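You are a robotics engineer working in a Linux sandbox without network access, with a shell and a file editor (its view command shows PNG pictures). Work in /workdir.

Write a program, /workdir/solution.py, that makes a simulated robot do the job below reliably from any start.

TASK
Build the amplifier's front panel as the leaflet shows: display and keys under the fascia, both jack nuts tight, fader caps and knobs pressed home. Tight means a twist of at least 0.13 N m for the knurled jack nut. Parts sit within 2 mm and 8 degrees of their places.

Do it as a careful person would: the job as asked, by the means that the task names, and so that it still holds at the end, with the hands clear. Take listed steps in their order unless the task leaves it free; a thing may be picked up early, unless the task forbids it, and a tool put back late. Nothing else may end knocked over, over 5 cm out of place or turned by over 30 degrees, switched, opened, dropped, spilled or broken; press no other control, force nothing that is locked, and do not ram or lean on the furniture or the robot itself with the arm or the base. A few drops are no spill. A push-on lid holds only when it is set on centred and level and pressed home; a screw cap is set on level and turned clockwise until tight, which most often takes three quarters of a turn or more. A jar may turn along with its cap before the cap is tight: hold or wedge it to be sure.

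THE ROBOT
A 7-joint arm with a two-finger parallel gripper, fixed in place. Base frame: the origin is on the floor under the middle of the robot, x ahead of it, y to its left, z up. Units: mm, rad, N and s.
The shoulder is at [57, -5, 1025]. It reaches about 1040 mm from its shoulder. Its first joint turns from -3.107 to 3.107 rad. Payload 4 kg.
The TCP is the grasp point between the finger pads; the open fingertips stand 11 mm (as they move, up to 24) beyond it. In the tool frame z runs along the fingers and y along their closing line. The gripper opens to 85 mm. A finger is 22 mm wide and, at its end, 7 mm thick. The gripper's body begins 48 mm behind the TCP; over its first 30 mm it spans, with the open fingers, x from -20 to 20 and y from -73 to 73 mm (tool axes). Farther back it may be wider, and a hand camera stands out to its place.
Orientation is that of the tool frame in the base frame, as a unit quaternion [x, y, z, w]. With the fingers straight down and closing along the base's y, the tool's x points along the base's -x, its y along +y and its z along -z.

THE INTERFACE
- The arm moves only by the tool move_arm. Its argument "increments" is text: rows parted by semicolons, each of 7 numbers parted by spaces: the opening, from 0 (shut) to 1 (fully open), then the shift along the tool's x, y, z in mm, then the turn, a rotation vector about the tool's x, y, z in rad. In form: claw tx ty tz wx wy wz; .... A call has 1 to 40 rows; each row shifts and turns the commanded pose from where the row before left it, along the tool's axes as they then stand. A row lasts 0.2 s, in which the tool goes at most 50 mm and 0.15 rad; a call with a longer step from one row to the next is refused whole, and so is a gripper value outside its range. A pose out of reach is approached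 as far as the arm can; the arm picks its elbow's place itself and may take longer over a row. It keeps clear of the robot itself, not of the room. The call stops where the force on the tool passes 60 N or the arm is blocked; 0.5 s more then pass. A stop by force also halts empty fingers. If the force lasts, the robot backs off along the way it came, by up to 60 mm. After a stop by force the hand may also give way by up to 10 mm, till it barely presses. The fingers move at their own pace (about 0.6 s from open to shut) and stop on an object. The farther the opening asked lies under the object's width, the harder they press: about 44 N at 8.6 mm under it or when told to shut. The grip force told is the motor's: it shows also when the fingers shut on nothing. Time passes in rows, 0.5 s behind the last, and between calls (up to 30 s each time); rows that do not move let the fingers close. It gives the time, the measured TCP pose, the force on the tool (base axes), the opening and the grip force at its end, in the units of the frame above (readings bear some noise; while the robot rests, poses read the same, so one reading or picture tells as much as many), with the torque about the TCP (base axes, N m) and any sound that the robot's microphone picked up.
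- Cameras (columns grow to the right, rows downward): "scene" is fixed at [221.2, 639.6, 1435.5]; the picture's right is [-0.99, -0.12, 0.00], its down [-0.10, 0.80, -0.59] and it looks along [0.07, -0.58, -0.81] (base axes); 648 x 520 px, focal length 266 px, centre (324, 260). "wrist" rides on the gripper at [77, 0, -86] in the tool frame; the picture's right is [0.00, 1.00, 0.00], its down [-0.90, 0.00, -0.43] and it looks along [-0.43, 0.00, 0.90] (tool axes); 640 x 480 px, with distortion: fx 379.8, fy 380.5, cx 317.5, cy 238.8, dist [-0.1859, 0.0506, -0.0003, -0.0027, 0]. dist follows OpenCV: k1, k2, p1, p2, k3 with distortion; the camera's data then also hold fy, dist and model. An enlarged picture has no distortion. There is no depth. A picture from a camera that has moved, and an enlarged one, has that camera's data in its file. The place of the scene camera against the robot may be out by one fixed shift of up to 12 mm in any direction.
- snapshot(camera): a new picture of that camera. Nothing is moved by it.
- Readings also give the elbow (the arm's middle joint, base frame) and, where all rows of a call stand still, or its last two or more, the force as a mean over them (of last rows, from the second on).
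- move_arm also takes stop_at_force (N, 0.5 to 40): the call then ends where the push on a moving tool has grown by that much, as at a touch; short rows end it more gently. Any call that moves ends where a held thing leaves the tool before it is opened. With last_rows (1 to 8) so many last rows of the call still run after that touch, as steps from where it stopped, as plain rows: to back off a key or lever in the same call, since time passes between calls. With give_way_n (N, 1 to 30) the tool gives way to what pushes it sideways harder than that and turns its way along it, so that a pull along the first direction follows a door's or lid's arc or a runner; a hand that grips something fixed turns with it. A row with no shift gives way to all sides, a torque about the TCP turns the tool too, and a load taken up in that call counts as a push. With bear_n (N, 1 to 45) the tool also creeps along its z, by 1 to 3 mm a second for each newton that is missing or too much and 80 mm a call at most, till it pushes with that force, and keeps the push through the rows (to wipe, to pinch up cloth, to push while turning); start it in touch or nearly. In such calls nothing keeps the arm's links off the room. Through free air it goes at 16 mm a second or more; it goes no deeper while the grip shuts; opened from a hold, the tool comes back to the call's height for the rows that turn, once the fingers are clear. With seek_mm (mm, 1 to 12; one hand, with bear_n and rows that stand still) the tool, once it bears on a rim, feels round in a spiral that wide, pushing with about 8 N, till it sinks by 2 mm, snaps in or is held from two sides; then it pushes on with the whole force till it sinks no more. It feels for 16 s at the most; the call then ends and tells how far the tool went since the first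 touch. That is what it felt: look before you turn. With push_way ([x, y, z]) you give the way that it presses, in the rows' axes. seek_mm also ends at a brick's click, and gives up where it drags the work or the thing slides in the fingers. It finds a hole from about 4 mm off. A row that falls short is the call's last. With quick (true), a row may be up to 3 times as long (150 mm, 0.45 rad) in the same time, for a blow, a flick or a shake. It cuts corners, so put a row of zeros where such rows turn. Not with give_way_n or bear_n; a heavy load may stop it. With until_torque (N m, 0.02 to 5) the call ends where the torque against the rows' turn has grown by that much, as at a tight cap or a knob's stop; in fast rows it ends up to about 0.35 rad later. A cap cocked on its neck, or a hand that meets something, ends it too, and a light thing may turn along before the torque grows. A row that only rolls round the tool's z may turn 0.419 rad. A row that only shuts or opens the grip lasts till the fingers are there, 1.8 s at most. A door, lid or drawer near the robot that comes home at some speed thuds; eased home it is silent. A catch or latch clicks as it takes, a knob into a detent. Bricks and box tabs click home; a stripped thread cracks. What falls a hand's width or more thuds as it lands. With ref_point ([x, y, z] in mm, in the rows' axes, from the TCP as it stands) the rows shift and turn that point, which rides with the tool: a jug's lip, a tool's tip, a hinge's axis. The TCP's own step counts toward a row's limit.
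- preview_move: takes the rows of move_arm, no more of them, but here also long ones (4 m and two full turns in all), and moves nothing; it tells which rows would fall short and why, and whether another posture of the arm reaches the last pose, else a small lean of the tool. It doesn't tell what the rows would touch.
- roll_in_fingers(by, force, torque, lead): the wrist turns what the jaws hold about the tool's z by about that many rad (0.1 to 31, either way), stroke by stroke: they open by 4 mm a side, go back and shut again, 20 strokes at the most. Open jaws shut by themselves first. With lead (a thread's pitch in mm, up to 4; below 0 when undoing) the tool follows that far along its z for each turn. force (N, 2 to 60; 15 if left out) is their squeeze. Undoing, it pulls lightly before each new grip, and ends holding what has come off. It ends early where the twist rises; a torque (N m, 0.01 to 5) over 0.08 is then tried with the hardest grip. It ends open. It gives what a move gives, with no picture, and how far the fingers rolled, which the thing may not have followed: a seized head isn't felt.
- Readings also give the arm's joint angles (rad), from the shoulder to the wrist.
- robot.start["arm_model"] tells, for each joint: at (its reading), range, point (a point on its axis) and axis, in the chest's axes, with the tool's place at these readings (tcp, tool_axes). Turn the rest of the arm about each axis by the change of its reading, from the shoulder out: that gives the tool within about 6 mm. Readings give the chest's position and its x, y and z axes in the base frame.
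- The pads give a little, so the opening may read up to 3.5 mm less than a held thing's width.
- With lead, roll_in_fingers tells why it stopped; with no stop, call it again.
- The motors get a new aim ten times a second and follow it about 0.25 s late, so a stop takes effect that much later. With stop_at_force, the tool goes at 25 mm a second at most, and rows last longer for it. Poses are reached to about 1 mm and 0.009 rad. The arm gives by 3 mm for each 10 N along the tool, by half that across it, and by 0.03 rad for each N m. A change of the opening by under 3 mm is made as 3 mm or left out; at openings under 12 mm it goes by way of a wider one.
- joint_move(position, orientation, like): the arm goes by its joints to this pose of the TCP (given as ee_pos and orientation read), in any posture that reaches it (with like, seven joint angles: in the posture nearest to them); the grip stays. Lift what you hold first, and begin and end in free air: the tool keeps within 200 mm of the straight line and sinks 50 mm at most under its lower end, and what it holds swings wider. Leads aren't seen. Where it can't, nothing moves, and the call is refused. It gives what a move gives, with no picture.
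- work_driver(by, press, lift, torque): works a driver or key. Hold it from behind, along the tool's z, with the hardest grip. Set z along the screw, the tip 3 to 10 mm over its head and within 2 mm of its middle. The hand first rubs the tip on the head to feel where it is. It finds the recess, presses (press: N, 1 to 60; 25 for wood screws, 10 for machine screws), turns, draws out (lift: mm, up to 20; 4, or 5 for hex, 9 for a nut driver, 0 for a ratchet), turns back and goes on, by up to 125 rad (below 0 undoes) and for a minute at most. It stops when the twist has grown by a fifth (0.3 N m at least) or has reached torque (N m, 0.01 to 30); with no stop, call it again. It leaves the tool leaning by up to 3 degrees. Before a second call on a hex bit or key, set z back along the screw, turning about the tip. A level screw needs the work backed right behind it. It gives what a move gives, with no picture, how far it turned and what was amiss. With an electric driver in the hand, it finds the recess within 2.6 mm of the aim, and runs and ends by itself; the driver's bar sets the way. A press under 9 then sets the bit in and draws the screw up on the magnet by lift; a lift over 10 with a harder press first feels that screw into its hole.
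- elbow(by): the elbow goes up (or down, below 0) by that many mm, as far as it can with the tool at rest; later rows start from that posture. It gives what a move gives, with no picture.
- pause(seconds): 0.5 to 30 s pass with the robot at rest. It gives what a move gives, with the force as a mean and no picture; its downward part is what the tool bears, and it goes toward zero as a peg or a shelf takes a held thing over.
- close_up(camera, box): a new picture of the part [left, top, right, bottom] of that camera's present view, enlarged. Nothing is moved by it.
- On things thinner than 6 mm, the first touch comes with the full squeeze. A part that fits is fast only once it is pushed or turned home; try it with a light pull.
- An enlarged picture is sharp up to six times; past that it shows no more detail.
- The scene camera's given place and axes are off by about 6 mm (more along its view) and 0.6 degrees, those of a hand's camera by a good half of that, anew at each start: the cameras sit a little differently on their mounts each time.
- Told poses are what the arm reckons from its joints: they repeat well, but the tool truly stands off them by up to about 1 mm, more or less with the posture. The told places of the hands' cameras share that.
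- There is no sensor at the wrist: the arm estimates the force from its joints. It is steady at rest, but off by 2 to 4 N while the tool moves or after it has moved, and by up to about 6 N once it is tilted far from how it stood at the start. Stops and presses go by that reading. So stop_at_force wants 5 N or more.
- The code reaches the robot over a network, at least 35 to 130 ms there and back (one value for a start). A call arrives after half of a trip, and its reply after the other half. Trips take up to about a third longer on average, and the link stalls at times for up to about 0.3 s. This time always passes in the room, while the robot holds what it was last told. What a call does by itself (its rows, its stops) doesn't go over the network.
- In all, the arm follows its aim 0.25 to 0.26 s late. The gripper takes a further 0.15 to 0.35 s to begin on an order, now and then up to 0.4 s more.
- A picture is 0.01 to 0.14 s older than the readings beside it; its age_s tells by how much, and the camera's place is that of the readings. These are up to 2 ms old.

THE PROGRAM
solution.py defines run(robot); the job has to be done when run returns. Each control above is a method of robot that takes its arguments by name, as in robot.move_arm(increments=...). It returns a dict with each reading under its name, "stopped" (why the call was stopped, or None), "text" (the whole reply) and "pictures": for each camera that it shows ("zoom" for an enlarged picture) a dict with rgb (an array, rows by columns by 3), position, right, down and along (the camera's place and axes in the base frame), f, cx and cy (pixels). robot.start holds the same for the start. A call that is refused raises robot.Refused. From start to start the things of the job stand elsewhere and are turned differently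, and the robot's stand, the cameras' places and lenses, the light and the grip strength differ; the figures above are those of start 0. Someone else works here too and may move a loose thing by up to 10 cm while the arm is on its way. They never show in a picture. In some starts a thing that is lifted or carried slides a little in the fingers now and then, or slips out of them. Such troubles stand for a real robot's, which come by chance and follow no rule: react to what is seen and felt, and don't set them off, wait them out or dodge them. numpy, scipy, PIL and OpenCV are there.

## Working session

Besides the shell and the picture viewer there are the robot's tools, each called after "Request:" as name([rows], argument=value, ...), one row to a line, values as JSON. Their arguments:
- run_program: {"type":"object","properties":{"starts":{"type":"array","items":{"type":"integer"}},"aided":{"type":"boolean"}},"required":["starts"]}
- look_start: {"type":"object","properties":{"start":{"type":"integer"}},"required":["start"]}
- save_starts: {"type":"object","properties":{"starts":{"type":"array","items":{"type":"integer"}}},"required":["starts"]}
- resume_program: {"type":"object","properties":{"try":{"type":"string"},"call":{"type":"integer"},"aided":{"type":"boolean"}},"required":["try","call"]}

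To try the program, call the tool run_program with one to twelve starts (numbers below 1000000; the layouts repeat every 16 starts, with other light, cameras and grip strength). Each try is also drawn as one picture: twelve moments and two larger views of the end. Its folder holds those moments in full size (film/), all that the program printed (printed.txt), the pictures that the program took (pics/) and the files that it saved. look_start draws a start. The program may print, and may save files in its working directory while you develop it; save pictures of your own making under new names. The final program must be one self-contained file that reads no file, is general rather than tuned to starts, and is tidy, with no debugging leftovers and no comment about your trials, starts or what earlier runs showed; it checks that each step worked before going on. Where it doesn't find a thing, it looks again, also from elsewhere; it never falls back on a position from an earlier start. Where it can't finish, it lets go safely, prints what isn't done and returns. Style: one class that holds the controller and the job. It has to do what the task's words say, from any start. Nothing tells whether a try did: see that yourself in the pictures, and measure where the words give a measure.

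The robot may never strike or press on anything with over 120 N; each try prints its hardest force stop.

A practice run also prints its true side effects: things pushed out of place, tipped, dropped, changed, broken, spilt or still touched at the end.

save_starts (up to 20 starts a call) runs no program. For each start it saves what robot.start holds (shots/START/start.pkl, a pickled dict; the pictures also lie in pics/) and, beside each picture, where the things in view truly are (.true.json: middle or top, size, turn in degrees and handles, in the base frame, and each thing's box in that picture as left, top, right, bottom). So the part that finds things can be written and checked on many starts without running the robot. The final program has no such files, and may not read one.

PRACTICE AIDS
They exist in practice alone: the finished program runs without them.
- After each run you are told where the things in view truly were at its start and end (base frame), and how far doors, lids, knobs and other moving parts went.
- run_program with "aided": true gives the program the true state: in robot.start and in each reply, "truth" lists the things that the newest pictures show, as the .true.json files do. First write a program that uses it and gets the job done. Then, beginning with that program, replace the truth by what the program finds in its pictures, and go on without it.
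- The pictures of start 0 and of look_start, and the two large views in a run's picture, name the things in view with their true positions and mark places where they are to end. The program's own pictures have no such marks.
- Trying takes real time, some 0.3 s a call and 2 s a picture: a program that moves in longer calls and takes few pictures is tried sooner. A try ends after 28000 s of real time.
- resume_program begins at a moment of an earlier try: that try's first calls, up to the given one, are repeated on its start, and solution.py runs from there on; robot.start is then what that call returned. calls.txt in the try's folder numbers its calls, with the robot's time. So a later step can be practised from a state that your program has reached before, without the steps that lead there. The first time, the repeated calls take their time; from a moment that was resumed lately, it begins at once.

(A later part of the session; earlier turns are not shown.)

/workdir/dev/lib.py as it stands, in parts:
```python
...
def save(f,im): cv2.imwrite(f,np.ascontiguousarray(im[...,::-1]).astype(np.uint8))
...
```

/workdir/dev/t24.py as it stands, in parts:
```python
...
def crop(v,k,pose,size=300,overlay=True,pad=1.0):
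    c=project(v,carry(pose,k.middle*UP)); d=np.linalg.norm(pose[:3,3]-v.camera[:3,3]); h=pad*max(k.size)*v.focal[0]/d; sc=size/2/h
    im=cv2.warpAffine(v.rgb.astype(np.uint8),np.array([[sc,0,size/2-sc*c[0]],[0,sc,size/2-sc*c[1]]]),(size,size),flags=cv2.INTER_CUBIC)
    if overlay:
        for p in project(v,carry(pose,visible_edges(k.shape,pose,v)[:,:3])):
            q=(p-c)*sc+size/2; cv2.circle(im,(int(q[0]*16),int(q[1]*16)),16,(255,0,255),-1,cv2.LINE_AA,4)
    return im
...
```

Request:
run_program(starts=[2012,2013,2014,2015,2016,2017,2018,2019,2020,2021,2022,2023], aided=false)

```text
start 2012: the program ran to its end; ended at 1196 s after 780 calls; force stops 0; side effects: none; picture: runs/038_start2012/film.png
truly, at the start (base frame, mm): fascia plate middle [382.0, -298.0, 766.0], turned 82.0 degrees; display module middle [245.0, -17.0, 752.0], turned 145.0 degrees; key cap middle [530.0, 30.0, 758.0], turned -95.0 degrees; key cap middle [530.0, -20.0, 758.0], turned -90.0 degrees; key cap middle [531.0, -70.0, 758.0], turned -85.0 degrees; key cap middle [475.0, 4.0, 758.0], turned -95.0 degrees; key cap middle [476.0, -46.0, 758.0], turned -90.0 degrees; knurled jack nut middle [390.0, 19.0, 753.0], turned -90.0 degrees; knurled jack nut middle [381.0, -52.0, 753.0], turned 112.0 degrees; fader cap middle [287.0, -172.0, 756.0], turned -94.0 degrees; fader cap middle [287.0, -227.0, 756.0], turned -90.0 degrees; fader cap middle [270.0, -296.0, 756.0], turned -122.0 degrees; fader cap middle [288.0, -337.0, 756.0], turned -94.0 degrees; fader cap middle [289.0, -392.0, 756.0], turned -90.0 degrees; tone knob middle [460.0, -506.0, 758.0], turned -90.0 degrees; tone knob middle [440.0, -571.0, 758.0], turned -90.0 degrees
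truly, at the end (base frame, mm): fascia plate middle [513.0, -280.0, 802.0], turned -90.0 degrees; display module middle [534.0, -206.0, 783.0], turned -90.0 degrees; key cap middle [534.0, -156.0, 787.0], turned -180.0 degrees; key cap middle [490.0, -198.0, 787.0], turned -90.0 degrees; key cap middle [491.0, -224.0, 787.0], turned -90.0 degrees; key cap middle [491.0, -250.0, 787.0], turned -180.0 degrees; key cap middle [491.0, -276.0, 787.0], turned -180.0 degrees; knurled jack nut middle [492.0, -396.0, 792.0], turned -145.0 degrees; knurled jack nut middle [490.0, -164.0, 792.0], turned 99.0 degrees; fader cap middle [533.0, -327.0, 796.0], turned -90.0 degrees; fader cap middle [541.0, -351.0, 796.0], turned -90.0 degrees; fader cap middle [531.0, -279.0, 796.0], turned -90.0 degrees; fader cap middle [526.0, -303.0, 796.0], turned -90.0 degrees; fader cap middle [539.0, -255.0, 796.0], turned -90.0 degrees; tone knob middle [491.0, -306.0, 799.0], turned -75.0 degrees; tone knob middle [491.0, -336.0, 799.0], turned -90.0 degrees
The front panel is built.

start 2013: the program ran to its end; ended at 1166 s after 794 calls; force stops 0; side effects: none; picture: runs/038_start2013/film.png
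truly, at the start (base frame, mm): fascia plate middle [540.0, 157.0, 766.0], turned -49.0 degrees; display module middle [263.0, 257.0, 752.0], turned -120.0 degrees; key cap middle [451.0, 489.0, 758.0], turned -54.0 degrees; key cap middle [484.0, 451.0, 758.0], turned -49.0 degrees; key cap middle [517.0, 414.0, 758.0], turned -44.0 degrees; key cap middle [426.0, 435.0, 758.0], turned -54.0 degrees; key cap middle [459.0, 397.0, 758.0], turned -49.0 degrees; knurled jack nut middle [352.0, 378.0, 753.0], turned 153.0 degrees; knurled jack nut middle [394.0, 341.0, 753.0], turned -49.0 degrees; fader cap middle [396.0, 178.0, 756.0], turned -53.0 degrees; fader cap middle [432.0, 136.0, 756.0], turned -49.0 degrees; fader cap middle [468.0, 95.0, 756.0], turned -45.0 degrees; fader cap middle [485.0, 45.0, 756.0], turned 47.0 degrees; fader cap middle [540.0, 11.0, 756.0], turned -49.0 degrees; tone knob middle [743.0, 35.0, 758.0], turned -49.0 degrees; tone knob middle [746.0, -23.0, 758.0], turned 84.0 degrees
truly, at the end (base frame, mm): fascia plate middle [640.0, 243.0, 802.0], turned -49.0 degrees; display module middle [608.0, 312.0, 783.0], turned -49.0 degrees; key cap middle [575.0, 350.0, 787.0], turned -139.0 degrees; key cap middle [569.0, 290.0, 787.0], turned -49.0 degrees; key cap middle [586.0, 270.0, 787.0], turned -49.0 degrees; key cap middle [603.0, 250.0, 787.0], turned 131.0 degrees; key cap middle [620.0, 231.0, 787.0], turned -139.0 degrees; knurled jack nut middle [547.0, 315.0, 792.0], turned 115.0 degrees; knurled jack nut middle [699.0, 140.0, 792.0], turned -70.0 degrees; fader cap middle [652.0, 255.0, 796.0], turned -49.0 degrees; fader cap middle [664.0, 233.0, 796.0], turned -49.0 degrees; fader cap middle [685.0, 220.0, 796.0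], turned -48.0 degrees; fader cap middle [707.0, 207.0, 796.0], turned -49.0 degrees; fader cap middle [643.0, 278.0, 796.0], turned -49.0 degrees; tone knob middle [640.0, 208.0, 799.0], turned -49.0 degrees; tone knob middle [659.0, 185.0, 799.0], turned 56.0 degrees
The front panel is built.

start 2014: the program ran to its end; ended at 1236 s after 765 calls; force stops 0; side effects: none; picture: runs/038_start2014/film.png
truly, at the start (base frame, mm): fascia plate middle [574.0, 240.0, 766.0], turned -45.0 degrees; display module middle [305.0, 324.0, 754.0], turned 67.0 degrees; key cap middle [477.0, 572.0, 758.0], turned -125.0 degrees; key cap middle [495.0, 530.0, 758.0], turned -45.0 degrees; key cap middle [531.0, 495.0, 758.0], turned -40.0 degrees; key cap middle [455.0, 512.0, 758.0], turned 82.0 degrees; key cap middle [474.0, 473.0, 758.0], turned -45.0 degrees; knurled jack nut middle [368.0, 459.0, 753.0], turned -45.0 degrees; knurled jack nut middle [434.0, 418.0, 753.0], turned -86.0 degrees; fader cap middle [439.0, 260.0, 756.0], turned -48.0 degrees; fader cap middle [465.0, 242.0, 756.0], turned -79.0 degrees; fader cap middle [507.0, 173.0, 756.0], turned -41.0 degrees; fader cap middle [546.0, 134.0, 756.0], turned -49.0 degrees; fader cap middle [578.0, 111.0, 756.0], turned 36.0 degrees; tone knob middle [787.0, 135.0, 758.0], turned -45.0 degrees; tone knob middle [827.0, 63.0, 758.0], turned 7.0 degrees
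truly, at the end (base frame, mm): fascia plate middle [668.0, 334.0, 802.0], turned -45.0 degrees; display module middle [630.0, 401.0, 783.0], turned -45.0 degrees; key cap middle [595.0, 436.0, 787.0], turned 135.0 degrees; key cap middle [594.0, 375.0, 787.0], turned -45.0 degrees; key cap middle [612.0, 357.0, 787.0], turned -45.0 degrees; key cap middle [631.0, 339.0, 787.0], turned -45.0 degrees; key cap middle [649.0, 320.0, 787.0], turned -135.0 degrees; knurled jack nut middle [569.0, 399.0, 792.0], turned -66.0 degrees; knurled jack nut middle [734.0, 236.0, 792.0], turned -151.0 degrees; fader cap middle [738.0, 303.0, 796.0], turned 135.0 degrees; fader cap middle [715.0, 314.0, 796.0], turned 135.0 degrees; fader cap middle [693.0, 326.0, 796.0], turned -45.0 degrees; fader cap middle [679.0, 347.0, 796.0], turned -45.0 degrees; fader cap middle [668.0, 369.0, 796.0], turned 135.0 degrees; tone knob middle [670.0, 299.0, 799.0], turned -44.0 degrees; tone knob middle [692.0, 278.0, 799.0], turned -8.0 degrees
The front panel is built.

start 2015: the program ran to its end; ended at 1089 s after 727 calls; force stops 0; side effects: none; picture: runs/038_start2015/film.png
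truly, at the start (base frame, mm): fascia plate middle [414.0, -176.0, 766.0], turned -86.0 degrees; display module middle [442.0, 177.0, 753.0], turned -110.0 degrees; key cap middle [541.0, 144.0, 758.0], turned -91.0 degrees; key cap middle [544.0, 94.0, 758.0], turned -86.0 degrees; key cap middle [548.0, 45.0, 758.0], turned -81.0 degrees; key cap middle [488.0, 115.0, 758.0], turned -91.0 degrees; key cap middle [492.0, 65.0, 758.0], turned -86.0 degrees; knurled jack nut middle [391.0, 138.0, 753.0], turned 21.0 degrees; knurled jack nut middle [398.0, 47.0, 753.0], turned 87.0 degrees; fader cap middle [315.0, -47.0, 756.0], turned 175.0 degrees; fader cap middle [331.0, -108.0, 756.0], turned 33.0 degrees; fader cap middle [328.0, -168.0, 756.0], turned -61.0 degrees; fader cap middle [331.0, -223.0, 756.0], turned 155.0 degrees; fader cap middle [342.0, -276.0, 756.0], turned 86.0 degrees; tone knob middle [506.0, -395.0, 758.0], turned -86.0 degrees; tone knob middle [491.0, -461.0, 758.0], turned -86.0 degrees
truly, at the end (base frame, mm): fascia plate middle [545.0, -168.0, 802.0], turned -86.0 degrees; display module middle [561.0, -92.0, 783.0], turned -86.0 degrees; key cap middle [557.0, -42.0, 787.0], turned -176.0 degrees; key cap middle [516.0, -87.0, 787.0], turned -86.0 degrees; key cap middle [518.0, -113.0, 787.0], turned -86.0 degrees; key cap middle [520.0, -139.0, 787.0], turned -176.0 degrees; key cap middle [522.0, -165.0, 787.0], turned -175.0 degrees; knurled jack nut middle [532.0, -284.0, 792.0], turned -23.0 degrees; knurled jack nut middle [513.0, -53.0, 792.0], turned 59.0 degrees; fader cap middle [562.0, -165.0, 796.0], turned 94.0 degrees; fader cap middle [559.0, -189.0, 796.0], turned -85.0 degrees; fader cap middle [578.0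, -236.0, 796.0], turned -86.0 degrees; fader cap middle [568.0, -212.0, 796.0], turned 95.0 degrees; fader cap middle [568.0, -140.0, 796.0], turned 95.0 degrees; tone knob middle [525.0, -195.0, 799.0], turned -71.0 degrees; tone knob middle [527.0, -225.0, 799.0], turned -101.0 degrees
The front panel is built.

start 2016: the program ran to its end; ended at 1290 s after 816 calls; force stops 0; side effects: none; picture: runs/038_start2016/film.png
truly, at the start (base frame, mm): fascia plate middle [499.0, 289.0, 766.0], turned -39.0 degrees; display module middle [319.0, 229.0, 749.0], turned 131.0 degrees; key cap middle [368.0, 612.0, 758.0], turned 7.0 degrees; key cap middle [393.0, 570.0, 758.0], turned -39.0 degrees; key cap middle [432.0, 538.0, 758.0], turned -34.0 degrees; key cap middle [339.0, 543.0, 758.0], turned -44.0 degrees; key cap middle [400.0, 518.0, 758.0], turned -86.0 degrees; knurled jack nut middle [273.0, 487.0, 753.0], turned -39.0 degrees; knurled jack nut middle [324.0, 446.0, 753.0], turned -39.0 degrees; fader cap middle [354.0, 311.0, 756.0], turned -3.0 degrees; fader cap middle [384.0, 283.0, 756.0], turned -75.0 degrees; tone knob middle [721.0, 204.0, 758.0], turned -39.0 degrees; tone knob middle [758.0, 148.0, 758.0], turned -39.0 degrees; tone knob middle [682.0, 133.0, 758.0], turned -39.0 degrees; volume knob middle [784.0, 250.0, 759.0], turned -39.0 degrees; blue job board middle [521.0, 316.0, 749.0], turned -39.0 degrees
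truly, at the end (base frame, mm): fascia plate middle [582.0, 390.0, 802.0], turned -39.0 degrees; display module middle [539.0, 454.0, 783.0], turned -39.0 degrees; key cap middle [500.0, 485.0, 787.0], turned -130.0 degrees; key cap middle [505.0, 425.0, 787.0], turned -39.0 degrees; key cap middle [525.0, 408.0, 787.0], turned -39.0 degrees; key cap middle [545.0, 392.0, 787.0], turned -129.0 degrees; key cap middle [565.0, 375.0, 787.0], turned 141.0 degrees; knurled jack nut middle [658.0, 300.0, 792.0], turned -101.0 degrees; knurled jack nut middle [478.0, 446.0, 792.0], turned -66.0 degrees; fader cap middle [608.0, 386.0, 796.0], turned -39.0 degrees; fader cap middle [593.0, 405.0, 796.0], turned 141.0 degrees; fader cap middle [631.0, 376.0, 796.0], turned -39.0 degrees; fader cap middle [655.0, 367.0, 796.0], turned -39.0 degrees; fader cap middle [579.0, 426.0, 796.0], turned -39.0 degrees; tone knob middle [588.0, 357.0, 799.0], turned -38.0 degrees; tone knob middle [612.0, 338.0, 799.0], turned -54.0 degrees
The front panel is built.

start 2017: the program ran to its end; ended at 1179 s after 779 calls; force stops 0; side effects: none; picture: runs/038_start2017/film.png
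truly, at the start (base frame, mm): fascia plate middle [544.0, 237.0, 766.0], turned -40.0 degrees; display module middle [291.0, 271.0, 752.0], turned 126.0 degrees; key cap middle [402.0, 551.0, 758.0], turned -45.0 degrees; key cap middle [440.0, 519.0, 758.0], turned -40.0 degrees; key cap middle [466.0, 498.0, 758.0], turned -21.0 degrees; key cap middle [386.0, 492.0, 758.0], turned -45.0 degrees; key cap middle [434.0, 465.0, 758.0], turned -169.0 degrees; knurled jack nut middle [320.0, 437.0, 753.0], turned -40.0 degrees; knurled jack nut middle [379.0, 387.0, 753.0], turned 72.0 degrees; fader cap middle [386.0, 254.0, 756.0], turned 59.0 degrees; fader cap middle [428.0, 214.0, 756.0], turned -23.0 degrees; fader cap middle [483.0, 164.0, 756.0], turned -36.0 degrees; fader cap middle [525.0, 129.0, 756.0], turned -44.0 degrees; fader cap middle [568.0, 94.0, 756.0], turned -40.0 degrees; tone knob middle [765.0, 151.0, 758.0], turned -40.0 degrees; tone knob middle [785.0, 97.0, 758.0], turned 142.0 degrees
truly, at the end (base frame, mm): fascia plate middle [629.0, 338.0, 802.0], turned -40.0 degrees; display module middle [585.0, 402.0, 783.0], turned -40.0 degrees; key cap middle [547.0, 434.0, 787.0], turned -129.0 degrees; key cap middle [551.0, 373.0, 787.0], turned -130.0 degrees; key cap middle [571.0, 356.0, 787.0], turned -130.0 degrees; key cap middle [591.0, 340.0, 787.0], turned -130.0 degrees; key cap middle [611.0, 323.0, 787.0], turned 140.0 degrees; knurled jack nut middle [525.0, 395.0, 792.0], turned -82.0 degrees; knurled jack nut middle [703.0, 246.0, 792.0], turned 29.0 degrees; fader cap middle [654.0, 333.0, 796.0], turned -40.0 degrees; fader cap middle [677.0, 323.0, 796.0], turned -40.0 degrees; fader cap middle [701.0, 314.0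, 796.0], turned -40.0 degrees; fader cap middle [639.0, 352.0, 796.0], turned -40.0 degrees; fader cap middle [626.0, 373.0, 796.0], turned -40.0 degrees; tone knob middle [634.0, 304.0, 799.0], turned -25.0 degrees; tone knob middle [657.0, 285.0, 799.0], turned 129.0 degrees
The front panel is built.

start 2018: the program ran to its end; ended at 1155 s after 762 calls; force stops 0; side effects: none; picture: runs/038_start2018/film.png
truly, at the start (base frame, mm): fascia plate middle [312.0, 455.0, 766.0], turned 2.0 degrees; display module middle [-50.0, 437.0, 753.0], turned 45.0 degrees; key cap middle [-3.0, 594.0, 758.0], turned -3.0 degrees; key cap middle [47.0, 596.0, 758.0], turned 2.0 degrees; key cap middle [97.0, 598.0, 758.0], turned 7.0 degrees; key cap middle [24.0, 540.0, 758.0], turned -3.0 degrees; key cap middle [74.0, 542.0, 758.0], turned 2.0 degrees; knurled jack nut middle [11.0, 455.0, 753.0], turned 2.0 degrees; knurled jack nut middle [69.0, 445.0, 753.0], turned 61.0 degrees; fader cap middle [220.0, 361.0, 756.0], turned -16.0 degrees; fader cap middle [260.0, 358.0, 756.0], turned 2.0 degrees; fader cap middle [303.0, 365.0, 756.0], turned -86.0 degrees; fader cap middle [370.0, 362.0, 756.0], turned -2.0 degrees; fader cap middle [425.0, 364.0, 756.0], turned 2.0 degrees; tone knob middle [534.0, 538.0, 758.0], turned 2.0 degrees; tone knob middle [600.0, 520.0, 758.0], turned 2.0 degrees
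truly, at the end (base frame, mm): fascia plate middle [308.0, 586.0, 802.0], turned 2.0 degrees; display module middle [233.0, 605.0, 783.0], turned 2.0 degrees; key cap middle [183.0, 603.0, 787.0], turned -88.0 degrees; key cap middle [227.0, 561.0, 787.0], turned 2.0 degrees; key cap middle [253.0, 562.0, 787.0], turned 2.0 degrees; key cap middle [279.0, 563.0, 787.0], turned -88.0 degrees; key cap middle [305.0, 564.0, 787.0], turned -88.0 degrees; knurled jack nut middle [425.0, 568.0, 792.0], turned -34.0 degrees; knurled jack nut middle [193.0, 560.0, 792.0], turned 35.0 degrees; fader cap middle [306.0, 604.0, 796.0], turned 2.0 degrees; fader cap middle [330.0, 599.0, 796.0], turned 2.0 degrees; fader cap middle [354.0, 607.0, 796.0], turned -178.0 degrees; fader cap middle [378.0, 616.0, 796.0], turned 2.0 degrees; fader cap middle [282.0, 611.0, 796.0], turned 2.0 degrees; tone knob middle [335.0, 565.0, 799.0], turned 17.0 degrees; tone knob middle [365.0, 566.0, 799.0], turned -11.0 degrees
The front panel is built.

start 2019: the program ran to its end; ended at 1582 s after 993 calls; force stops 0; side effects: none; picture: runs/038_start2019/film.png
truly, at the start (base frame, mm): fascia plate middle [607.0, 174.0, 766.0], turned -44.0 degrees; display module middle [542.0, 551.0, 747.0], turned 103.0 degrees; key cap middle [498.0, 487.0, 758.0], turned 8.0 degrees; key cap middle [524.0, 462.0, 758.0], turned -44.0 degrees; key cap middle [560.0, 428.0, 758.0], turned -39.0 degrees; key cap middle [448.0, 446.0, 758.0], turned -3.0 degrees; key cap middle [504.0, 405.0, 758.0], turned -44.0 degrees; knurled jack nut middle [399.0, 405.0, 753.0], turned 112.0 degrees; knurled jack nut middle [445.0, 344.0, 753.0], turned -44.0 degrees; fader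 cap middle [462.0, 182.0, 756.0], turned -48.0 degrees; fader cap middle [501.0, 144.0, 756.0], turned -44.0 degrees; fader cap middle [531.0, 118.0, 756.0], turned -104.0 degrees; fader cap middle [581.0, 67.0, 756.0], turned -48.0 degrees; fader cap middle [620.0, 29.0, 756.0], turned -44.0 degrees; tone knob middle [821.0, 72.0, 758.0], turned -44.0 degrees; tone knob middle [854.0, 12.0, 758.0], turned -44.0 degrees
truly, at the end (base frame, mm): fascia plate middle [698.0, 267.0, 802.0], turned -44.0 degrees; display module middle [660.0, 334.0, 784.0], turned -44.0 degrees; key cap middle [624.0, 369.0, 787.0], turned -44.0 degrees; key cap middle [623.0, 308.0, 787.0], turned 46.0 degrees; key cap middle [642.0, 290.0, 787.0], turned -44.0 degrees; key cap middle [661.0, 272.0, 787.0], turned -134.0 degrees; key cap middle [679.0, 254.0, 787.0], turned -134.0 degrees; knurled jack nut middle [766.0, 171.0, 792.0], turned 30.0 degrees; knurled jack nut middle [599.0, 332.0, 792.0], turned -70.0 degrees; fader cap middle [709.0, 281.0, 796.0], turned -44.0 degrees; fader cap middle [723.0, 261.0, 796.0], turned -44.0 degrees; fader cap middle [745.0, 249.0, 796.0], turned 137.0 degrees; fader cap middle [768.0, 238.0, 796.0], turned -44.0 degrees; fader cap middle [698.0, 303.0, 796.0], turned -44.0 degrees; tone knob middle [701.0, 233.0, 799.0], turned -45.0 degrees; tone knob middle [723.0, 213.0, 799.0], turned -61.0 degrees
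The front panel is built.

start 2020: the program ran to its end; ended at 1212 s after 795 calls; force stops 0; side effects: none; picture: runs/038_start2020/film.png
truly, at the start (base frame, mm): fascia plate middle [581.0, 187.0, 766.0], turned -47.0 degrees; display module middle [370.0, 185.0, 747.0], turned -39.0 degrees; key cap middle [480.0, 517.0, 758.0], turned -52.0 degrees; key cap middle [514.0, 480.0, 758.0], turned -47.0 degrees; key cap middle [548.0, 443.0, 758.0], turned -42.0 degrees; key cap middle [457.0, 461.0, 758.0], turned -52.0 degrees; key cap middle [492.0, 406.0, 758.0], turned 148.0 degrees; knurled jack nut middle [385.0, 414.0, 753.0], turned -47.0 degrees; knurled jack nut middle [429.0, 367.0, 753.0], turned -47.0 degrees; fader cap middle [436.0, 203.0, 756.0], turned -51.0 degrees; fader cap middle [474.0, 163.0, 756.0], turned -47.0 degrees; fader cap middle [511.0, 123.0, 756.0], turned -43.0 degrees; fader cap middle [548.0, 82.0, 756.0], turned -51.0 degrees; fader cap middle [566.0, 48.0, 756.0], turned -157.0 degrees; tone knob middle [789.0, 73.0, 758.0], turned -47.0 degrees; tone knob middle [830.0, -2.0, 758.0], turned 22.0 degrees
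truly, at the end (base frame, mm): fascia plate middle [678.0, 275.0, 802.0], turned -47.0 degrees; display module middle [643.0, 345.0, 783.0], turned -47.0 degrees; key cap middle [609.0, 381.0, 787.0], turned -137.0 degrees; key cap middle [605.0, 321.0, 787.0], turned -47.0 degrees; key cap middle [623.0, 302.0, 787.0], turned -47.0 degrees; key cap middle [641.0, 283.0, 787.0], turned -137.0 degrees; key cap middle [658.0, 263.0, 787.0], turned 43.0 degrees; knurled jack nut middle [582.0, 346.0, 792.0], turned -89.0 degrees; knurled jack nut middle [740.0, 175.0, 792.0], turned -97.0 degrees; fader cap middle [679.0, 311.0, 796.0], turned -47.0 degrees; fader cap middle [690.0, 288.0, 796.0], turned -47.0 degrees; fader cap middle [702.0, 267.0, 796.0], turned -47.0 degrees; fader cap middle [724.0, 255.0, 796.0], turned -47.0 degrees; fader cap middle [746.0, 242.0, 796.0], turned 133.0 degrees; tone knob middle [679.0, 241.0, 799.0], turned -47.0 degrees; tone knob middle [699.0, 219.0, 799.0], turned 6.0 degrees
The front panel is built.

start 2021: the program ran to its end; ended at 1084 s after 750 calls; force stops 0; side effects: none; picture: runs/038_start2021/film.png
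truly, at the start (base frame, mm): fascia plate middle [529.0, 132.0, 766.0], turned -51.0 degrees; display module middle [383.0, 434.0, 758.0], turned 31.0 degrees; key cap middle [448.0, 466.0, 758.0], turned -56.0 degrees; key cap middle [480.0, 428.0, 758.0], turned -51.0 degrees; key cap middle [512.0, 389.0, 758.0], turned -46.0 degrees; key cap middle [422.0, 412.0, 758.0], turned -56.0 degrees; key cap middle [453.0, 373.0, 758.0], turned -51.0 degrees; knurled jack nut middle [346.0, 370.0, 753.0], turned -51.0 degrees; knurled jack nut middle [380.0, 334.0, 753.0], turned 22.0 degrees; fader cap middle [386.0, 156.0, 756.0], turned -55.0 degrees; fader cap middle [421.0, 114.0, 756.0], turned -51.0 degrees; fader cap middle [456.0, 71.0, 756.0], turned -47.0 degrees; fader cap middle [491.0, 29.0, 756.0], turned -55.0 degrees; fader cap middle [519.0, 5.0, 756.0], turned 154.0 degrees; tone knob middle [730.0, 5.0, 758.0], turned -51.0 degrees; tone knob middle [756.0, -57.0, 758.0], turned -51.0 degrees
truly, at the end (base frame, mm): fascia plate middle [631.0, 215.0, 802.0], turned -50.0 degrees; display module middle [601.0, 286.0, 783.0], turned -50.0 degrees; key cap middle [569.0, 324.0, 787.0], turned -141.0 degrees; key cap middle [562.0, 264.0, 787.0], turned -51.0 degrees; key cap middle [578.0, 244.0, 787.0], turned -50.0 degrees; key cap middle [595.0, 224.0, 787.0], turned -140.0 degrees; key cap middle [611.0, 204.0, 787.0], turned -140.0 degrees; knurled jack nut middle [688.0, 111.0, 792.0], turned -101.0 degrees; knurled jack nut middle [540.0, 290.0, 792.0], turned -4.0 degrees; fader cap middle [635.0, 251.0, 796.0], turned -50.0 degrees; fader cap middle [644.0, 227.0, 796.0], turned -51.0 degrees; fader cap middle [656.0, 205.0, 796.0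], turned -50.0 degrees; fader cap middle [698.0, 178.0, 796.0], turned -50.0 degrees; fader cap middle [676.0, 191.0, 796.0], turned 129.0 degrees; tone knob middle [631.0, 181.0, 799.0], turned -36.0 degrees; tone knob middle [650.0, 158.0, 799.0], turned -66.0 degrees
The front panel is built.

start 2022: the program ran to its end; ended at 1182 s after 810 calls; force stops 0; side effects: none; picture: runs/038_start2022/film.png
truly, at the start (base frame, mm): fascia plate middle [318.0, 400.0, 766.0], turned -6.0 degrees; display module middle [108.0, 304.0, 758.0], turned -156.0 degrees; key cap middle [27.0, 583.0, 758.0], turned -11.0 degrees; key cap middle [76.0, 578.0, 758.0], turned -6.0 degrees; key cap middle [126.0, 572.0, 758.0], turned -1.0 degrees; key cap middle [45.0, 526.0, 758.0], turned -11.0 degrees; key cap middle [79.0, 517.0, 758.0], turned 81.0 degrees; knurled jack nut middle [21.0, 443.0, 753.0], turned -6.0 degrees; knurled jack nut middle [86.0, 436.0, 753.0], turned -6.0 degrees; fader cap middle [198.0, 317.0, 756.0], turned -10.0 degrees; fader cap middle [253.0, 311.0, 756.0], turned -6.0 degrees; fader cap middle [307.0, 305.0, 756.0], turned -2.0 degrees; fader cap middle [362.0, 299.0, 756.0], turned -10.0 degrees; fader cap middle [417.0, 293.0, 756.0], turned -6.0 degrees; tone knob middle [550.0, 449.0, 758.0], turned -6.0 degrees; tone knob middle [605.0, 429.0, 758.0], turned 80.0 degrees
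truly, at the end (base frame, mm): fascia plate middle [333.0, 529.0, 802.0], turned -6.0 degrees; display module middle [262.0, 559.0, 783.0], turned -6.0 degrees; key cap middle [212.0, 565.0, 787.0], turned -96.0 degrees; key cap middle [249.0, 516.0, 787.0], turned -6.0 degrees; key cap middle [275.0, 514.0, 787.0], turned -6.0 degrees; key cap middle [301.0, 511.0, 787.0], turned 173.0 degrees; key cap middle [326.0, 508.0, 787.0], turned -6.0 degrees; knurled jack nut middle [446.0, 495.0, 792.0], turned -64.0 degrees; knurled jack nut middle [215.0, 520.0, 792.0], turned -34.0 degrees; fader cap middle [311.0, 558.0, 796.0], turned -6.0 degrees; fader cap middle [406.0, 549.0, 796.0], turned -6.0 degrees; fader cap middle [382.0, 544.0, 796.0], turned -6.0 degrees; fader cap middle [357.0, 540.0, 796.0], turned -6.0 degrees; fader cap middle [334.0, 547.0, 796.0], turned -6.0 degrees; tone knob middle [356.0, 505.0, 799.0], turned -4.0 degrees; tone knob middle [386.0, 501.0, 799.0], turned 64.0 degrees
The front panel is built.

start 2023: the program ran to its end; ended at 1161 s after 749 calls; force stops 0; side effects: none; picture: runs/038_start2023/film.png
truly, at the start (base frame, mm): fascia plate middle [564.0, 163.0, 766.0], turned -42.0 degrees; display module middle [358.0, 157.0, 753.0], turned -70.0 degrees; key cap middle [432.0, 482.0, 758.0], turned -47.0 degrees; key cap middle [469.0, 448.0, 758.0], turned -42.0 degrees; key cap middle [507.0, 415.0, 758.0], turned -37.0 degrees; key cap middle [414.0, 424.0, 758.0], turned -47.0 degrees; key cap middle [451.0, 391.0, 758.0], turned -42.0 degrees; knurled jack nut middle [346.0, 370.0, 753.0], turned -42.0 degrees; knurled jack nut middle [377.0, 337.0, 753.0], turned -75.0 degrees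; fader cap middle [433.0, 156.0, 756.0], turned -116.0 degrees; fader cap middle [483.0, 128.0, 756.0], turned 128.0 degrees; fader cap middle [500.0, 92.0, 756.0], turned -38.0 degrees; fader cap middle [542.0, 56.0, 756.0], turned -46.0 degrees; fader cap middle [589.0, 34.0, 756.0], turned -41.0 degrees; tone knob middle [782.0, 70.0, 758.0], turned -42.0 degrees; tone knob middle [817.0, 12.0, 758.0], turned -42.0 degrees
truly, at the end (base frame, mm): fascia plate middle [651.0, 261.0, 802.0], turned -42.0 degrees; display module middle [611.0, 326.0, 783.0], turned -42.0 degrees; key cap middle [573.0, 360.0, 787.0], turned -132.0 degrees; key cap middle [575.0, 299.0, 787.0], turned -42.0 degrees; key cap middle [595.0, 282.0, 787.0], turned -42.0 degrees; key cap middle [614.0, 264.0, 787.0], turned -131.0 degrees; key cap middle [633.0, 247.0, 787.0], turned -131.0 degrees; knurled jack nut middle [723.0, 167.0, 792.0], turned -83.0 degrees; knurled jack nut middle [550.0, 322.0, 792.0], turned -102.0 degrees; fader cap middle [723.0, 235.0, 796.0], turned 139.0 degrees; fader cap middle [650.0, 297.0, 796.0], turned 139.0 degrees; fader cap middle [662.0, 275.0, 796.0], turned -41.0 degrees; fader cap middle [677.0, 255.0, 796.0], turned -41.0 degrees; fader cap middle [699.0, 245.0, 796.0], turned -41.0 degrees; tone knob middle [656.0, 227.0, 799.0], turned -27.0 degrees; tone knob middle [678.0, 207.0, 799.0], turned -56.0 degrees
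The front panel is built.
```

```bash
cd /workdir && ls runs/038_start2019 runs/038_start2019/film && grep -c . runs/038_start2019/calls.txt && head -5 runs/038_start2019/calls.txt | cut -c1-250 && grep -n -i "snap\b\|pop\|thud\|click" runs/038_start2019/calls.txt | cut -c1-200 | head -40; python - <<'E'
from PIL import Image
ims=[]
for s in range(2012,2024):
    im=Image.open(f'/workdir/runs/038_start{s}/film.png')
    ims.append(im.crop((693,600,1226,1000)))
W=Image.new('RGB',(533*3,400*4))
for i,im in enumerate(ims): W.paste(im,(533*(i%3),400*(i//3)))
W.save('/tmp/a.png')
E
```

```text
runs/038_start2019:
calls.txt
film
film.png
pics
printed.txt
solution.py

runs/038_start2019/film:
00_0s.png
01_40s.png
02_133s.png
03_184s.png
04_256s.png
05_372s.png
06_567s.png
07_789s.png
08_976s.png
09_1141s.png
10_1408s.png
11_1582s.png
993
1 7.5 s joint_move
2 7.5 s snapshot
3 11.2 s move_arm
4 11.2 s snapshot
5 14.6 s move_arm
```

View /tmp/a.png

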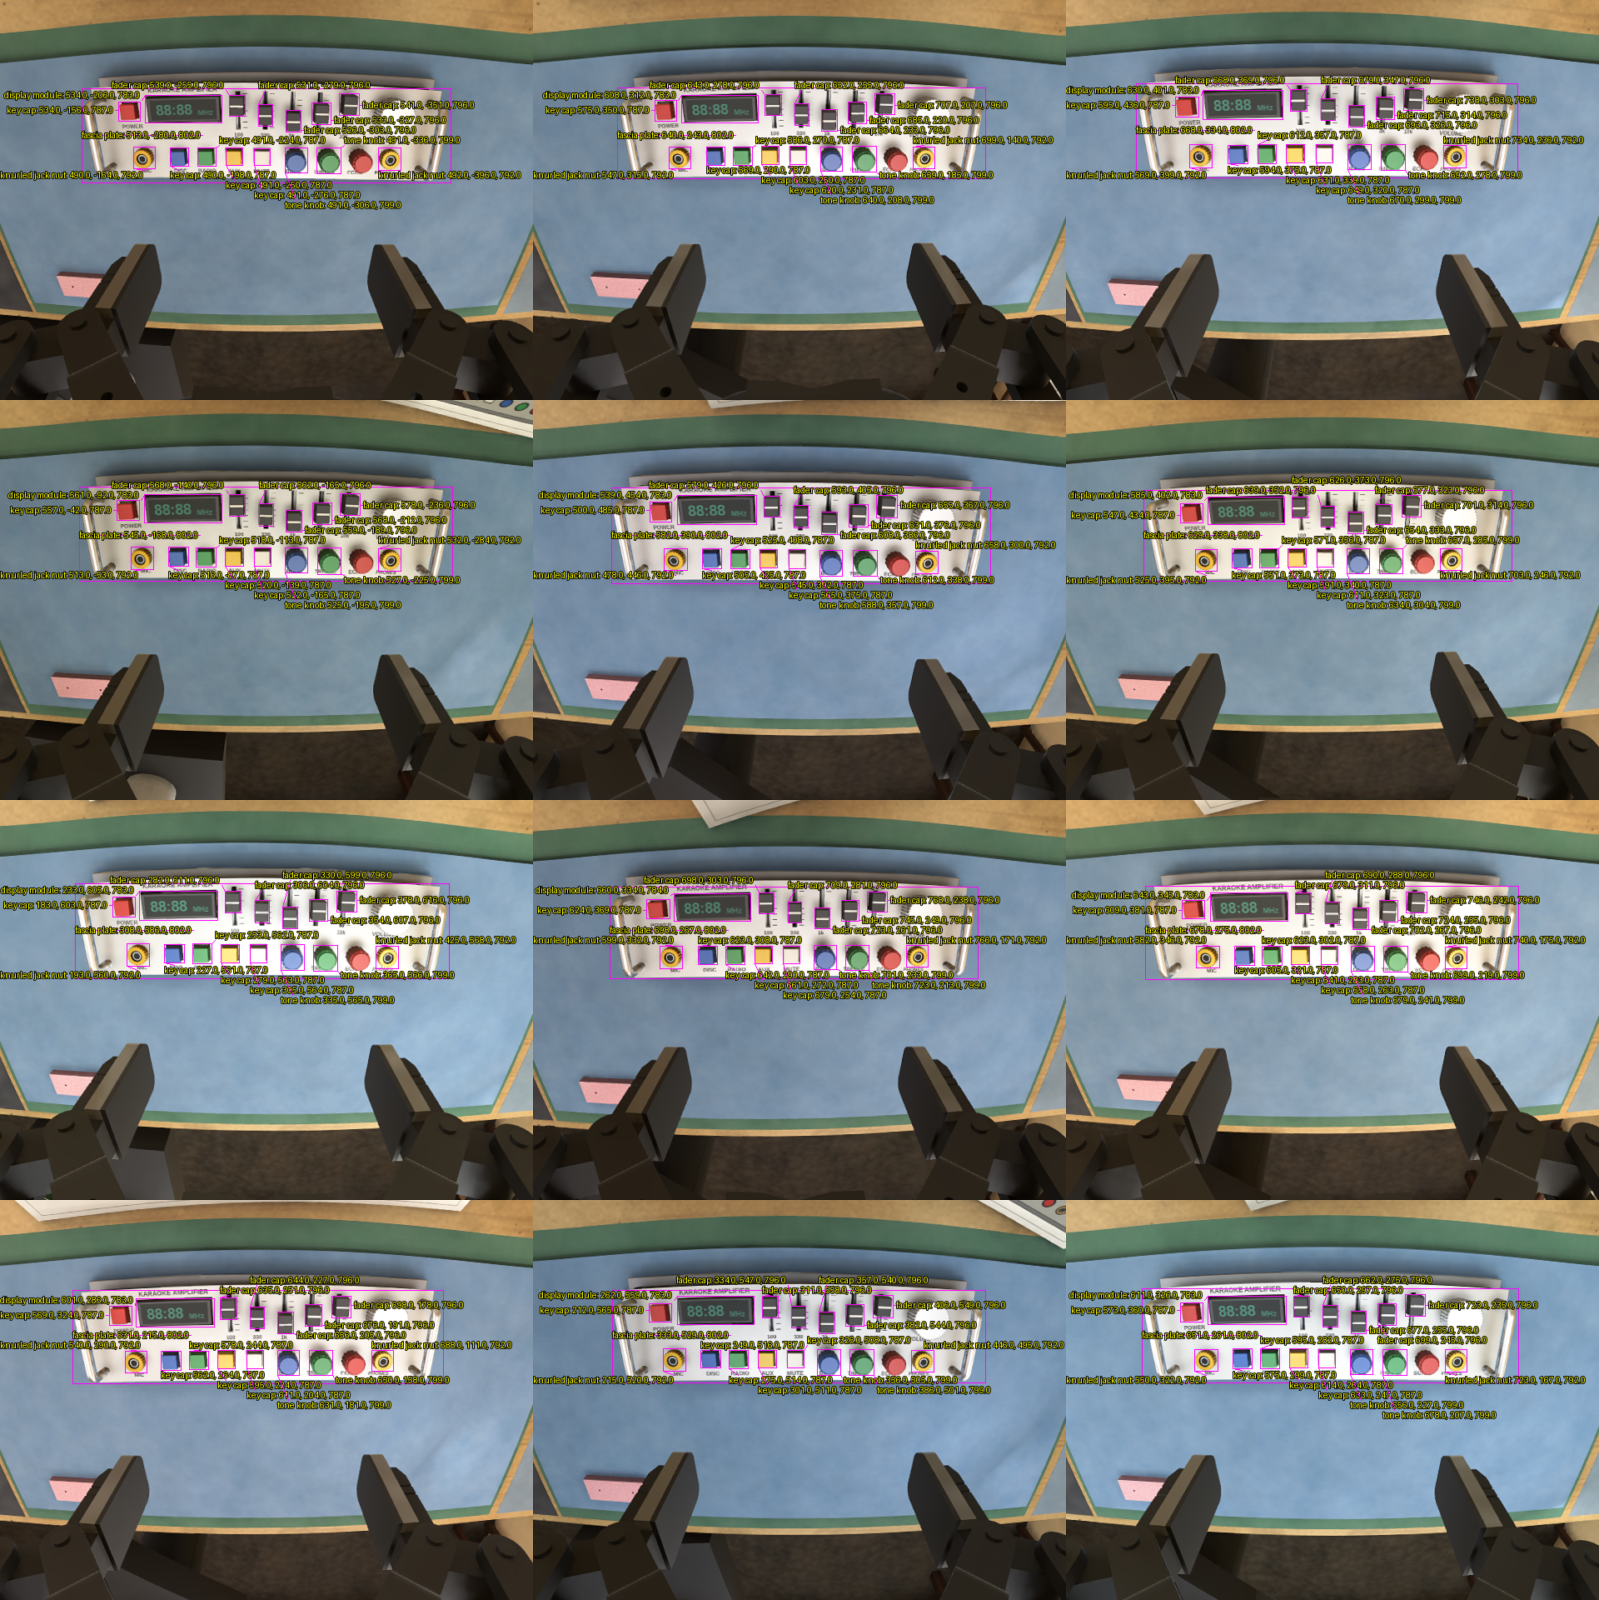

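```bash
cd /workdir && ls runs/038_start2019/pics | grep -c png; ls runs/038_start2019/pics | grep png | tr '\n' ' ' | sed 's/.png//g; s/_wrist/w/g; s/_zoom/z/g'; echo; cat dev/m.py; cat dev/xh.py | head -120; cat dev/xp.py | head -40
```

```text
207
000_scene 000w 003w 005w 008w 010w 012w 015w 017w 020w 022w 025w 027w 029w 032w 034w 037w 039w 042z 044z 046z 049z 058z 072z 074z 076z 079z 088z 089z 1003z 1004z 1027z 1051z 105z 121z 124w 125z 126z 127z 129z 136z 137z 155z 157w 158z 160z 170z 171z 186z 188w 189z 192z 200z 201z 212z 215w 216z 218z 226w 229w 231w 233w 235w 237w 239w 242z 244z 249z 250w 252z 255z 257z 258w 260z 262z 264z 265w 268z 270z 272z 273w 275w 276z 278z 288z 289z 306z 308w 309z 311z 318z 319z 337z 339w 341w 348w 350w 352w 373w 375w 377w 379w 381w 383w 385w 388w 390w 392w 393z 395z 397w 398z 400z 407z 408z 485z 487w 489w 491w 493w 495w 497w 499w 502z 504z 509z 510w 512z 518z 519z 634z 636w 637z 639z 645z 646z 667z 669w 670z 672z 681z 682z 702z 704w 705z 706z 708z 714z 715z 733z 735w 736z 738z 748z 749z 767z 769w 770z 772z 778z 779z 800z 802w 803z 805z 811z 812z 834z 836w 837z 839z 847z 848z 871z 873w 874z 876z 887w 889w 891w 893w 895w 897w 899w 902z 904z 909z 910w 912z 918z 928w 929z 931z 933z 936z 937w 939z 949z 958w 959z 961z 968z 969z 989z 991w 992z 994z 
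import sys,glob,os,cv2,numpy as np
d=sys.argv[1]; a,b=int(sys.argv[2]),int(sys.argv[3]); cols=int(sys.argv[4]) if len(sys.argv)>4 else 8
F=sorted(glob.glob(f'/workdir/runs/{d}/pics/*.png'),key=lambda f:int(os.path.basename(f).split('_')[0]))
print(len(F))
F=F[a:b or None]; ims=[]
w=1600//cols; h=w*3//4
for f in F:
    im=cv2.resize(cv2.imread(f),(w,h),interpolation=cv2.INTER_AREA); cv2.putText(im,os.path.basename(f).split('_')[0],(3,14),0,.5,(0,0,255),1); ims.append(im)
ims+=[np.zeros_like(ims[0])]*(-len(ims)%cols)
cv2.imwrite('/tmp/a.png',np.vstack([np.hstack(ims[i:i+cols]) for i in range(0,len(ims),cols)]))


import pickle,base64,zlib,time
np.set_printoptions(precision=2, suppress=True, linewidth=200)
S=np.array([1,1,1,1e3,1e3,1e3])
KINDS={k.name:k for k in SMALL_KINDS+(DISPLAY,)}
LOG=[]; CALLS=[0]; PICS=[0]
def note(*a,**k):
    with open('notes.txt','a') as f: print(*a,file=f,**k)
def keep(tag,view,**k):
    d={a:b for a,b in vars(view).items() if a not in('rgb','cache')}
    with open('log.pkl','ab') as f: pickle.dump(dict(tag=tag,view=d,**k),f)
    LOG.append(0)
class Counted:
    def __init__(s,robot): s.r=robot; s.start=robot.start; s.Refused=robot.Refused; s.truth=None
    def __getattr__(s,name):
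        def call(**k):
            try: r=getattr(s.r,name)(**k)
            except s.Refused as e: note('  ** REFUSED',name,str(e)[:300]); raise
            CALLS[0]+=1
            odd=[l for l in r['text'].split('\n') if l.startswith('heard') and l!='heard: snap']
            if r['stopped'] and 'until_torque' not in k or odd: note('  ** call',CALLS[0],name,r['stopped'],*odd,'w',r.get('width'),r.get('ee_pos'))
            if 'joint angles' in r:
                with open('joints.txt','a') as f: print(CALLS[0],r['clock'],'%.0f'%time.time(),*r['joint angles'],*r['ee_pos'],r['width'],*r['force'],file=f)
            if r.get('truth') and r.get('pictures'):
                s.truth=r['truth']
                with open('truth.pkl','ab') as f: pickle.dump((CALLS[0],r['truth']),f)
            return r
        return call
class Dev(PanelBuilder):
    skip=0; last=99
    def look(self,*a,**k):
        v=PanelBuilder.look(self,*a,**k); v.call=CALLS[0]; PICS[0]+=1; v.n=PICS[0]; open('npics','w').write(str(v.n)); return v
    def show(self,pose): return six_of(inverse(self.panel)@pose)*[1,1,1,57.3,57.3,57.3]
    def stock(self): return ' '.join('%s-%s%s(%.0f,%.0f)%.2f'%(t.colour[:3],t.kind.name[:3],'~'*int(lean(t.pose)>.3),*carry(inverse(self.panel),middle_of(t))[:2],t.merit) for t in self.loose)
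    def tell(self,p):
        if p is None: return note('  no plan')
        T=[q@p.grasp.tool for q in (p.start,p.goal)]; g=p.grasp.tool
        note("  plan %.2f"%p.cost,p.grasp.width,"lean %.2f %.2f"%tuple(lean(t@DOWN) for t in T),"roll %.2f %.2f"%tuple(self.posture(t)[6] for t in T),"tip",carry(g,tip_reach(p.grasp.width)*UP),'to',self.show(p.goal)[:3])
    def spy(self):
        self.look(self.tool[:3,3],80)
        if self.robot.truth:
            t=min((t for t in self.robot.truth if 'nut' in t['name']),key=lambda t:np.linalg.norm(t['centre']-self.tool[:3,3]),default=None)
            note('  spy',t and (t['yaw'],t['centre'][2]))
    def prepare(self): self.find_panel(); self.calibrate(); self.earlier=self.survey()
    def checkpoint(self,left):
        n=len(self.steps())-len(left)
        if n>self.last: raise RuntimeError('END')
        note('==',n,left[0][0],'call',CALLS[0],'log',len(LOG),'t',self.reading['clock'],'cpu %.0f'%time.process_time())
        d={k:v for k,v in vars(self).items() if k not in('robot','reading','lens','loose','mounted','mounts','earlier')}
        d.update(skip=n,calls=CALLS[0],mounts=[self.mount]*30,lens={**vars(self.lens),'rgb':None,'cache':{}},loose=[{**vars(t),'kind':t.kind.name} for t in self.loose],mounted=[(k.name,p) for k,p in self.mounted])
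        pickle.dump(d,open('state%d.pkl'%n,'wb'))
def revive(d):
    b=Dev.__new__(Dev); b.failed_grips=[]; vars(b).update(d); CALLS[0]=d['calls']
    b.lens=Record(**d['lens']); b.lens.rgb=np.zeros((480,640,3),np.float32)
    b.loose=[Record(**{**t,'kind':KINDS[t['kind']]}) for t in d['loose']]; b.mounted=[(KINDS[k],p) for k,p in d['mounted']]
    return b
def resumed(robot,state):
    b=revive(pickle.loads(zlib.decompress(base64.b64decode(state)))); b.robot=Counted(robot); b.reading=robot.start; b.fallen=False; b.earlier=b.survey()
    return b

def run(robot):
    b=Dev(Counted(robot)); b.panel=np.array([[0.999438884415396, -0.03349501930897809, 0.0, 306.30610923315453], [0.03349501930897809, 0.999438884415396, 0.0, 584.728733255182], [0.0, 0.0, 1.0, 748.7802065094407], [0.0, 0.0, 0.0, 1.0]]); F=np.array([[0.9994212224436326, -0.034013058552940345, 0.0005761745824050362, 310.4551084991318], [0.034013019579308225, 0.9994213868646205, 7.730909538993646e-05, 455.2911859842934], [-0.0005784707190115588, -5.766691326816715e-05, 0.9999998310230629, 749.0316094924964], [0.0, 0.0, 0.0, 1.0]])
    b.set_opening(29)
    for roll in (0,0.5,-0.5,1.0,-1.0,1.57):
        out=[]
        for k,s in enumerate((45,60,75,90,105,120,140,160,190)):
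            T=F@shift(150,0,35)@pointing_down(0,1.4)@turn(z=roll)@shift(z=s)
            if T[2,0]<0 or (inverse(F)@T)[0,2]<0: T=F@shift(150,0,35)@pointing_down(PI,1.4)@turn(z=roll)@shift(z=s)
            if k==0:
                if out is not None and roll: b.move(shift(z=60)@b.aim)
                if not b.take_posture(shift(z=170)@T): print('refused',roll); break
            b.move(shift(z=95)@T); f0=np.array(b.reading['force']); t0=np.array(b.reading['torque'])
            b.move(shift(z=5)@T,stride=3,stop_at_force=6)
            f=np.array(b.reading['force'])-f0; t=np.array(b.reading['torque'])-t0
            arm=np.cross(f,t)/(f@f)*1e3@b.tool[:3,:3]
            out.append('%d:%.1f(F%.0f y%.0f z%.0f)'%(s,(b.tool-T)[2,3],f[2],arm[1],arm[2]))
            b.move(shift(z=95)@T)
        print(roll,*out)
```

View /workdir/runs/038_start2019/film.png

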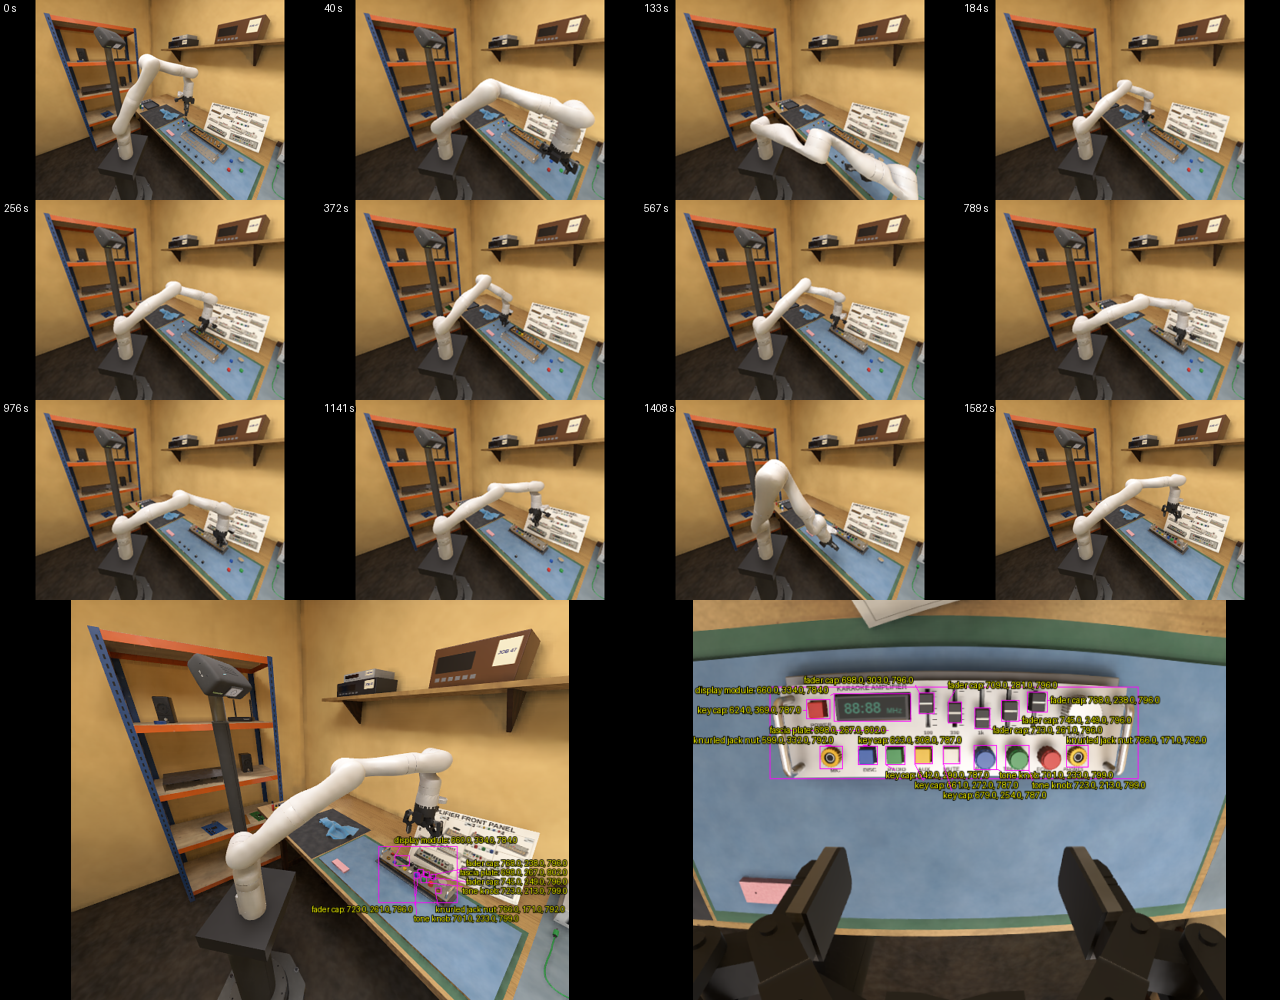

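```bash
cd /workdir && python - <<'E'
import cv2,numpy as np,glob
d='/workdir/runs/038_start2019/pics/'
ids=[42,49,58,72,79,88,89,105,121,212,216,218,242,244,252,257,485,502,504,512,871,876,902,904,912,918,933,1051]
ims=[]
for i in ids:
    f=glob.glob(d+'%03d_*.png'%i)[0]
    im=cv2.resize(cv2.imread(f),(228,171),interpolation=cv2.INTER_AREA); cv2.putText(im,str(i),(3,14),0,.5,(0,0,255),1); ims.append(im)
cv2.imwrite('/tmp/a.png',np.vstack([np.hstack(ims[i:i+7]) for i in range(0,len(ims),7)]))
E
sed -n 75,122p runs/038_start2019/calls.txt | tr '\n' ';'
```

```text
75 146.2 s move_arm;76 147.0 s move_arm;77 147.7 s move_arm;78 148.7 s move_arm;79 149.6 s move_arm;80 150.5 s move_arm;81 151.5 s move_arm;82 152.4 s move_arm;83 153.4 s move_arm;84 154.1 s move_arm;85 155.3 s move_arm;86 156.6 s move_arm;87 158.2 s move_arm;88 158.2 s close_up;89 159.9 s move_arm;90 161.2 s move_arm;91 162.2 s move_arm;92 162.9 s move_arm;93 163.9 s move_arm;94 164.8 s move_arm;95 165.7 s move_arm;96 166.7 s move_arm;97 167.6 s move_arm;98 168.6 s move_arm;99 169.5 s move_arm;100 170.5 s move_arm;101 171.2 s move_arm;102 172.5 s move_arm;103 172.6 s close_up;104 175.0 s move_arm;105 175.1 s snapshot;106 175.6 s close_up;107 175.8 s close_up;108 175.9 s close_up;109 180.3 s move_arm;110 180.4 s close_up;111 181.4 s move_arm;112 183.2 s move_arm;113 184.3 s move_arm;114 185.5 s move_arm;115 189.8 s move_arm;116 189.9 s close_up;117 190.0 s close_up;118 191.3 s move_arm;119 192.0 s move_arm;120 192.8 s move_arm;121 193.5 s move_arm;122 194.4 s move_arm;
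```

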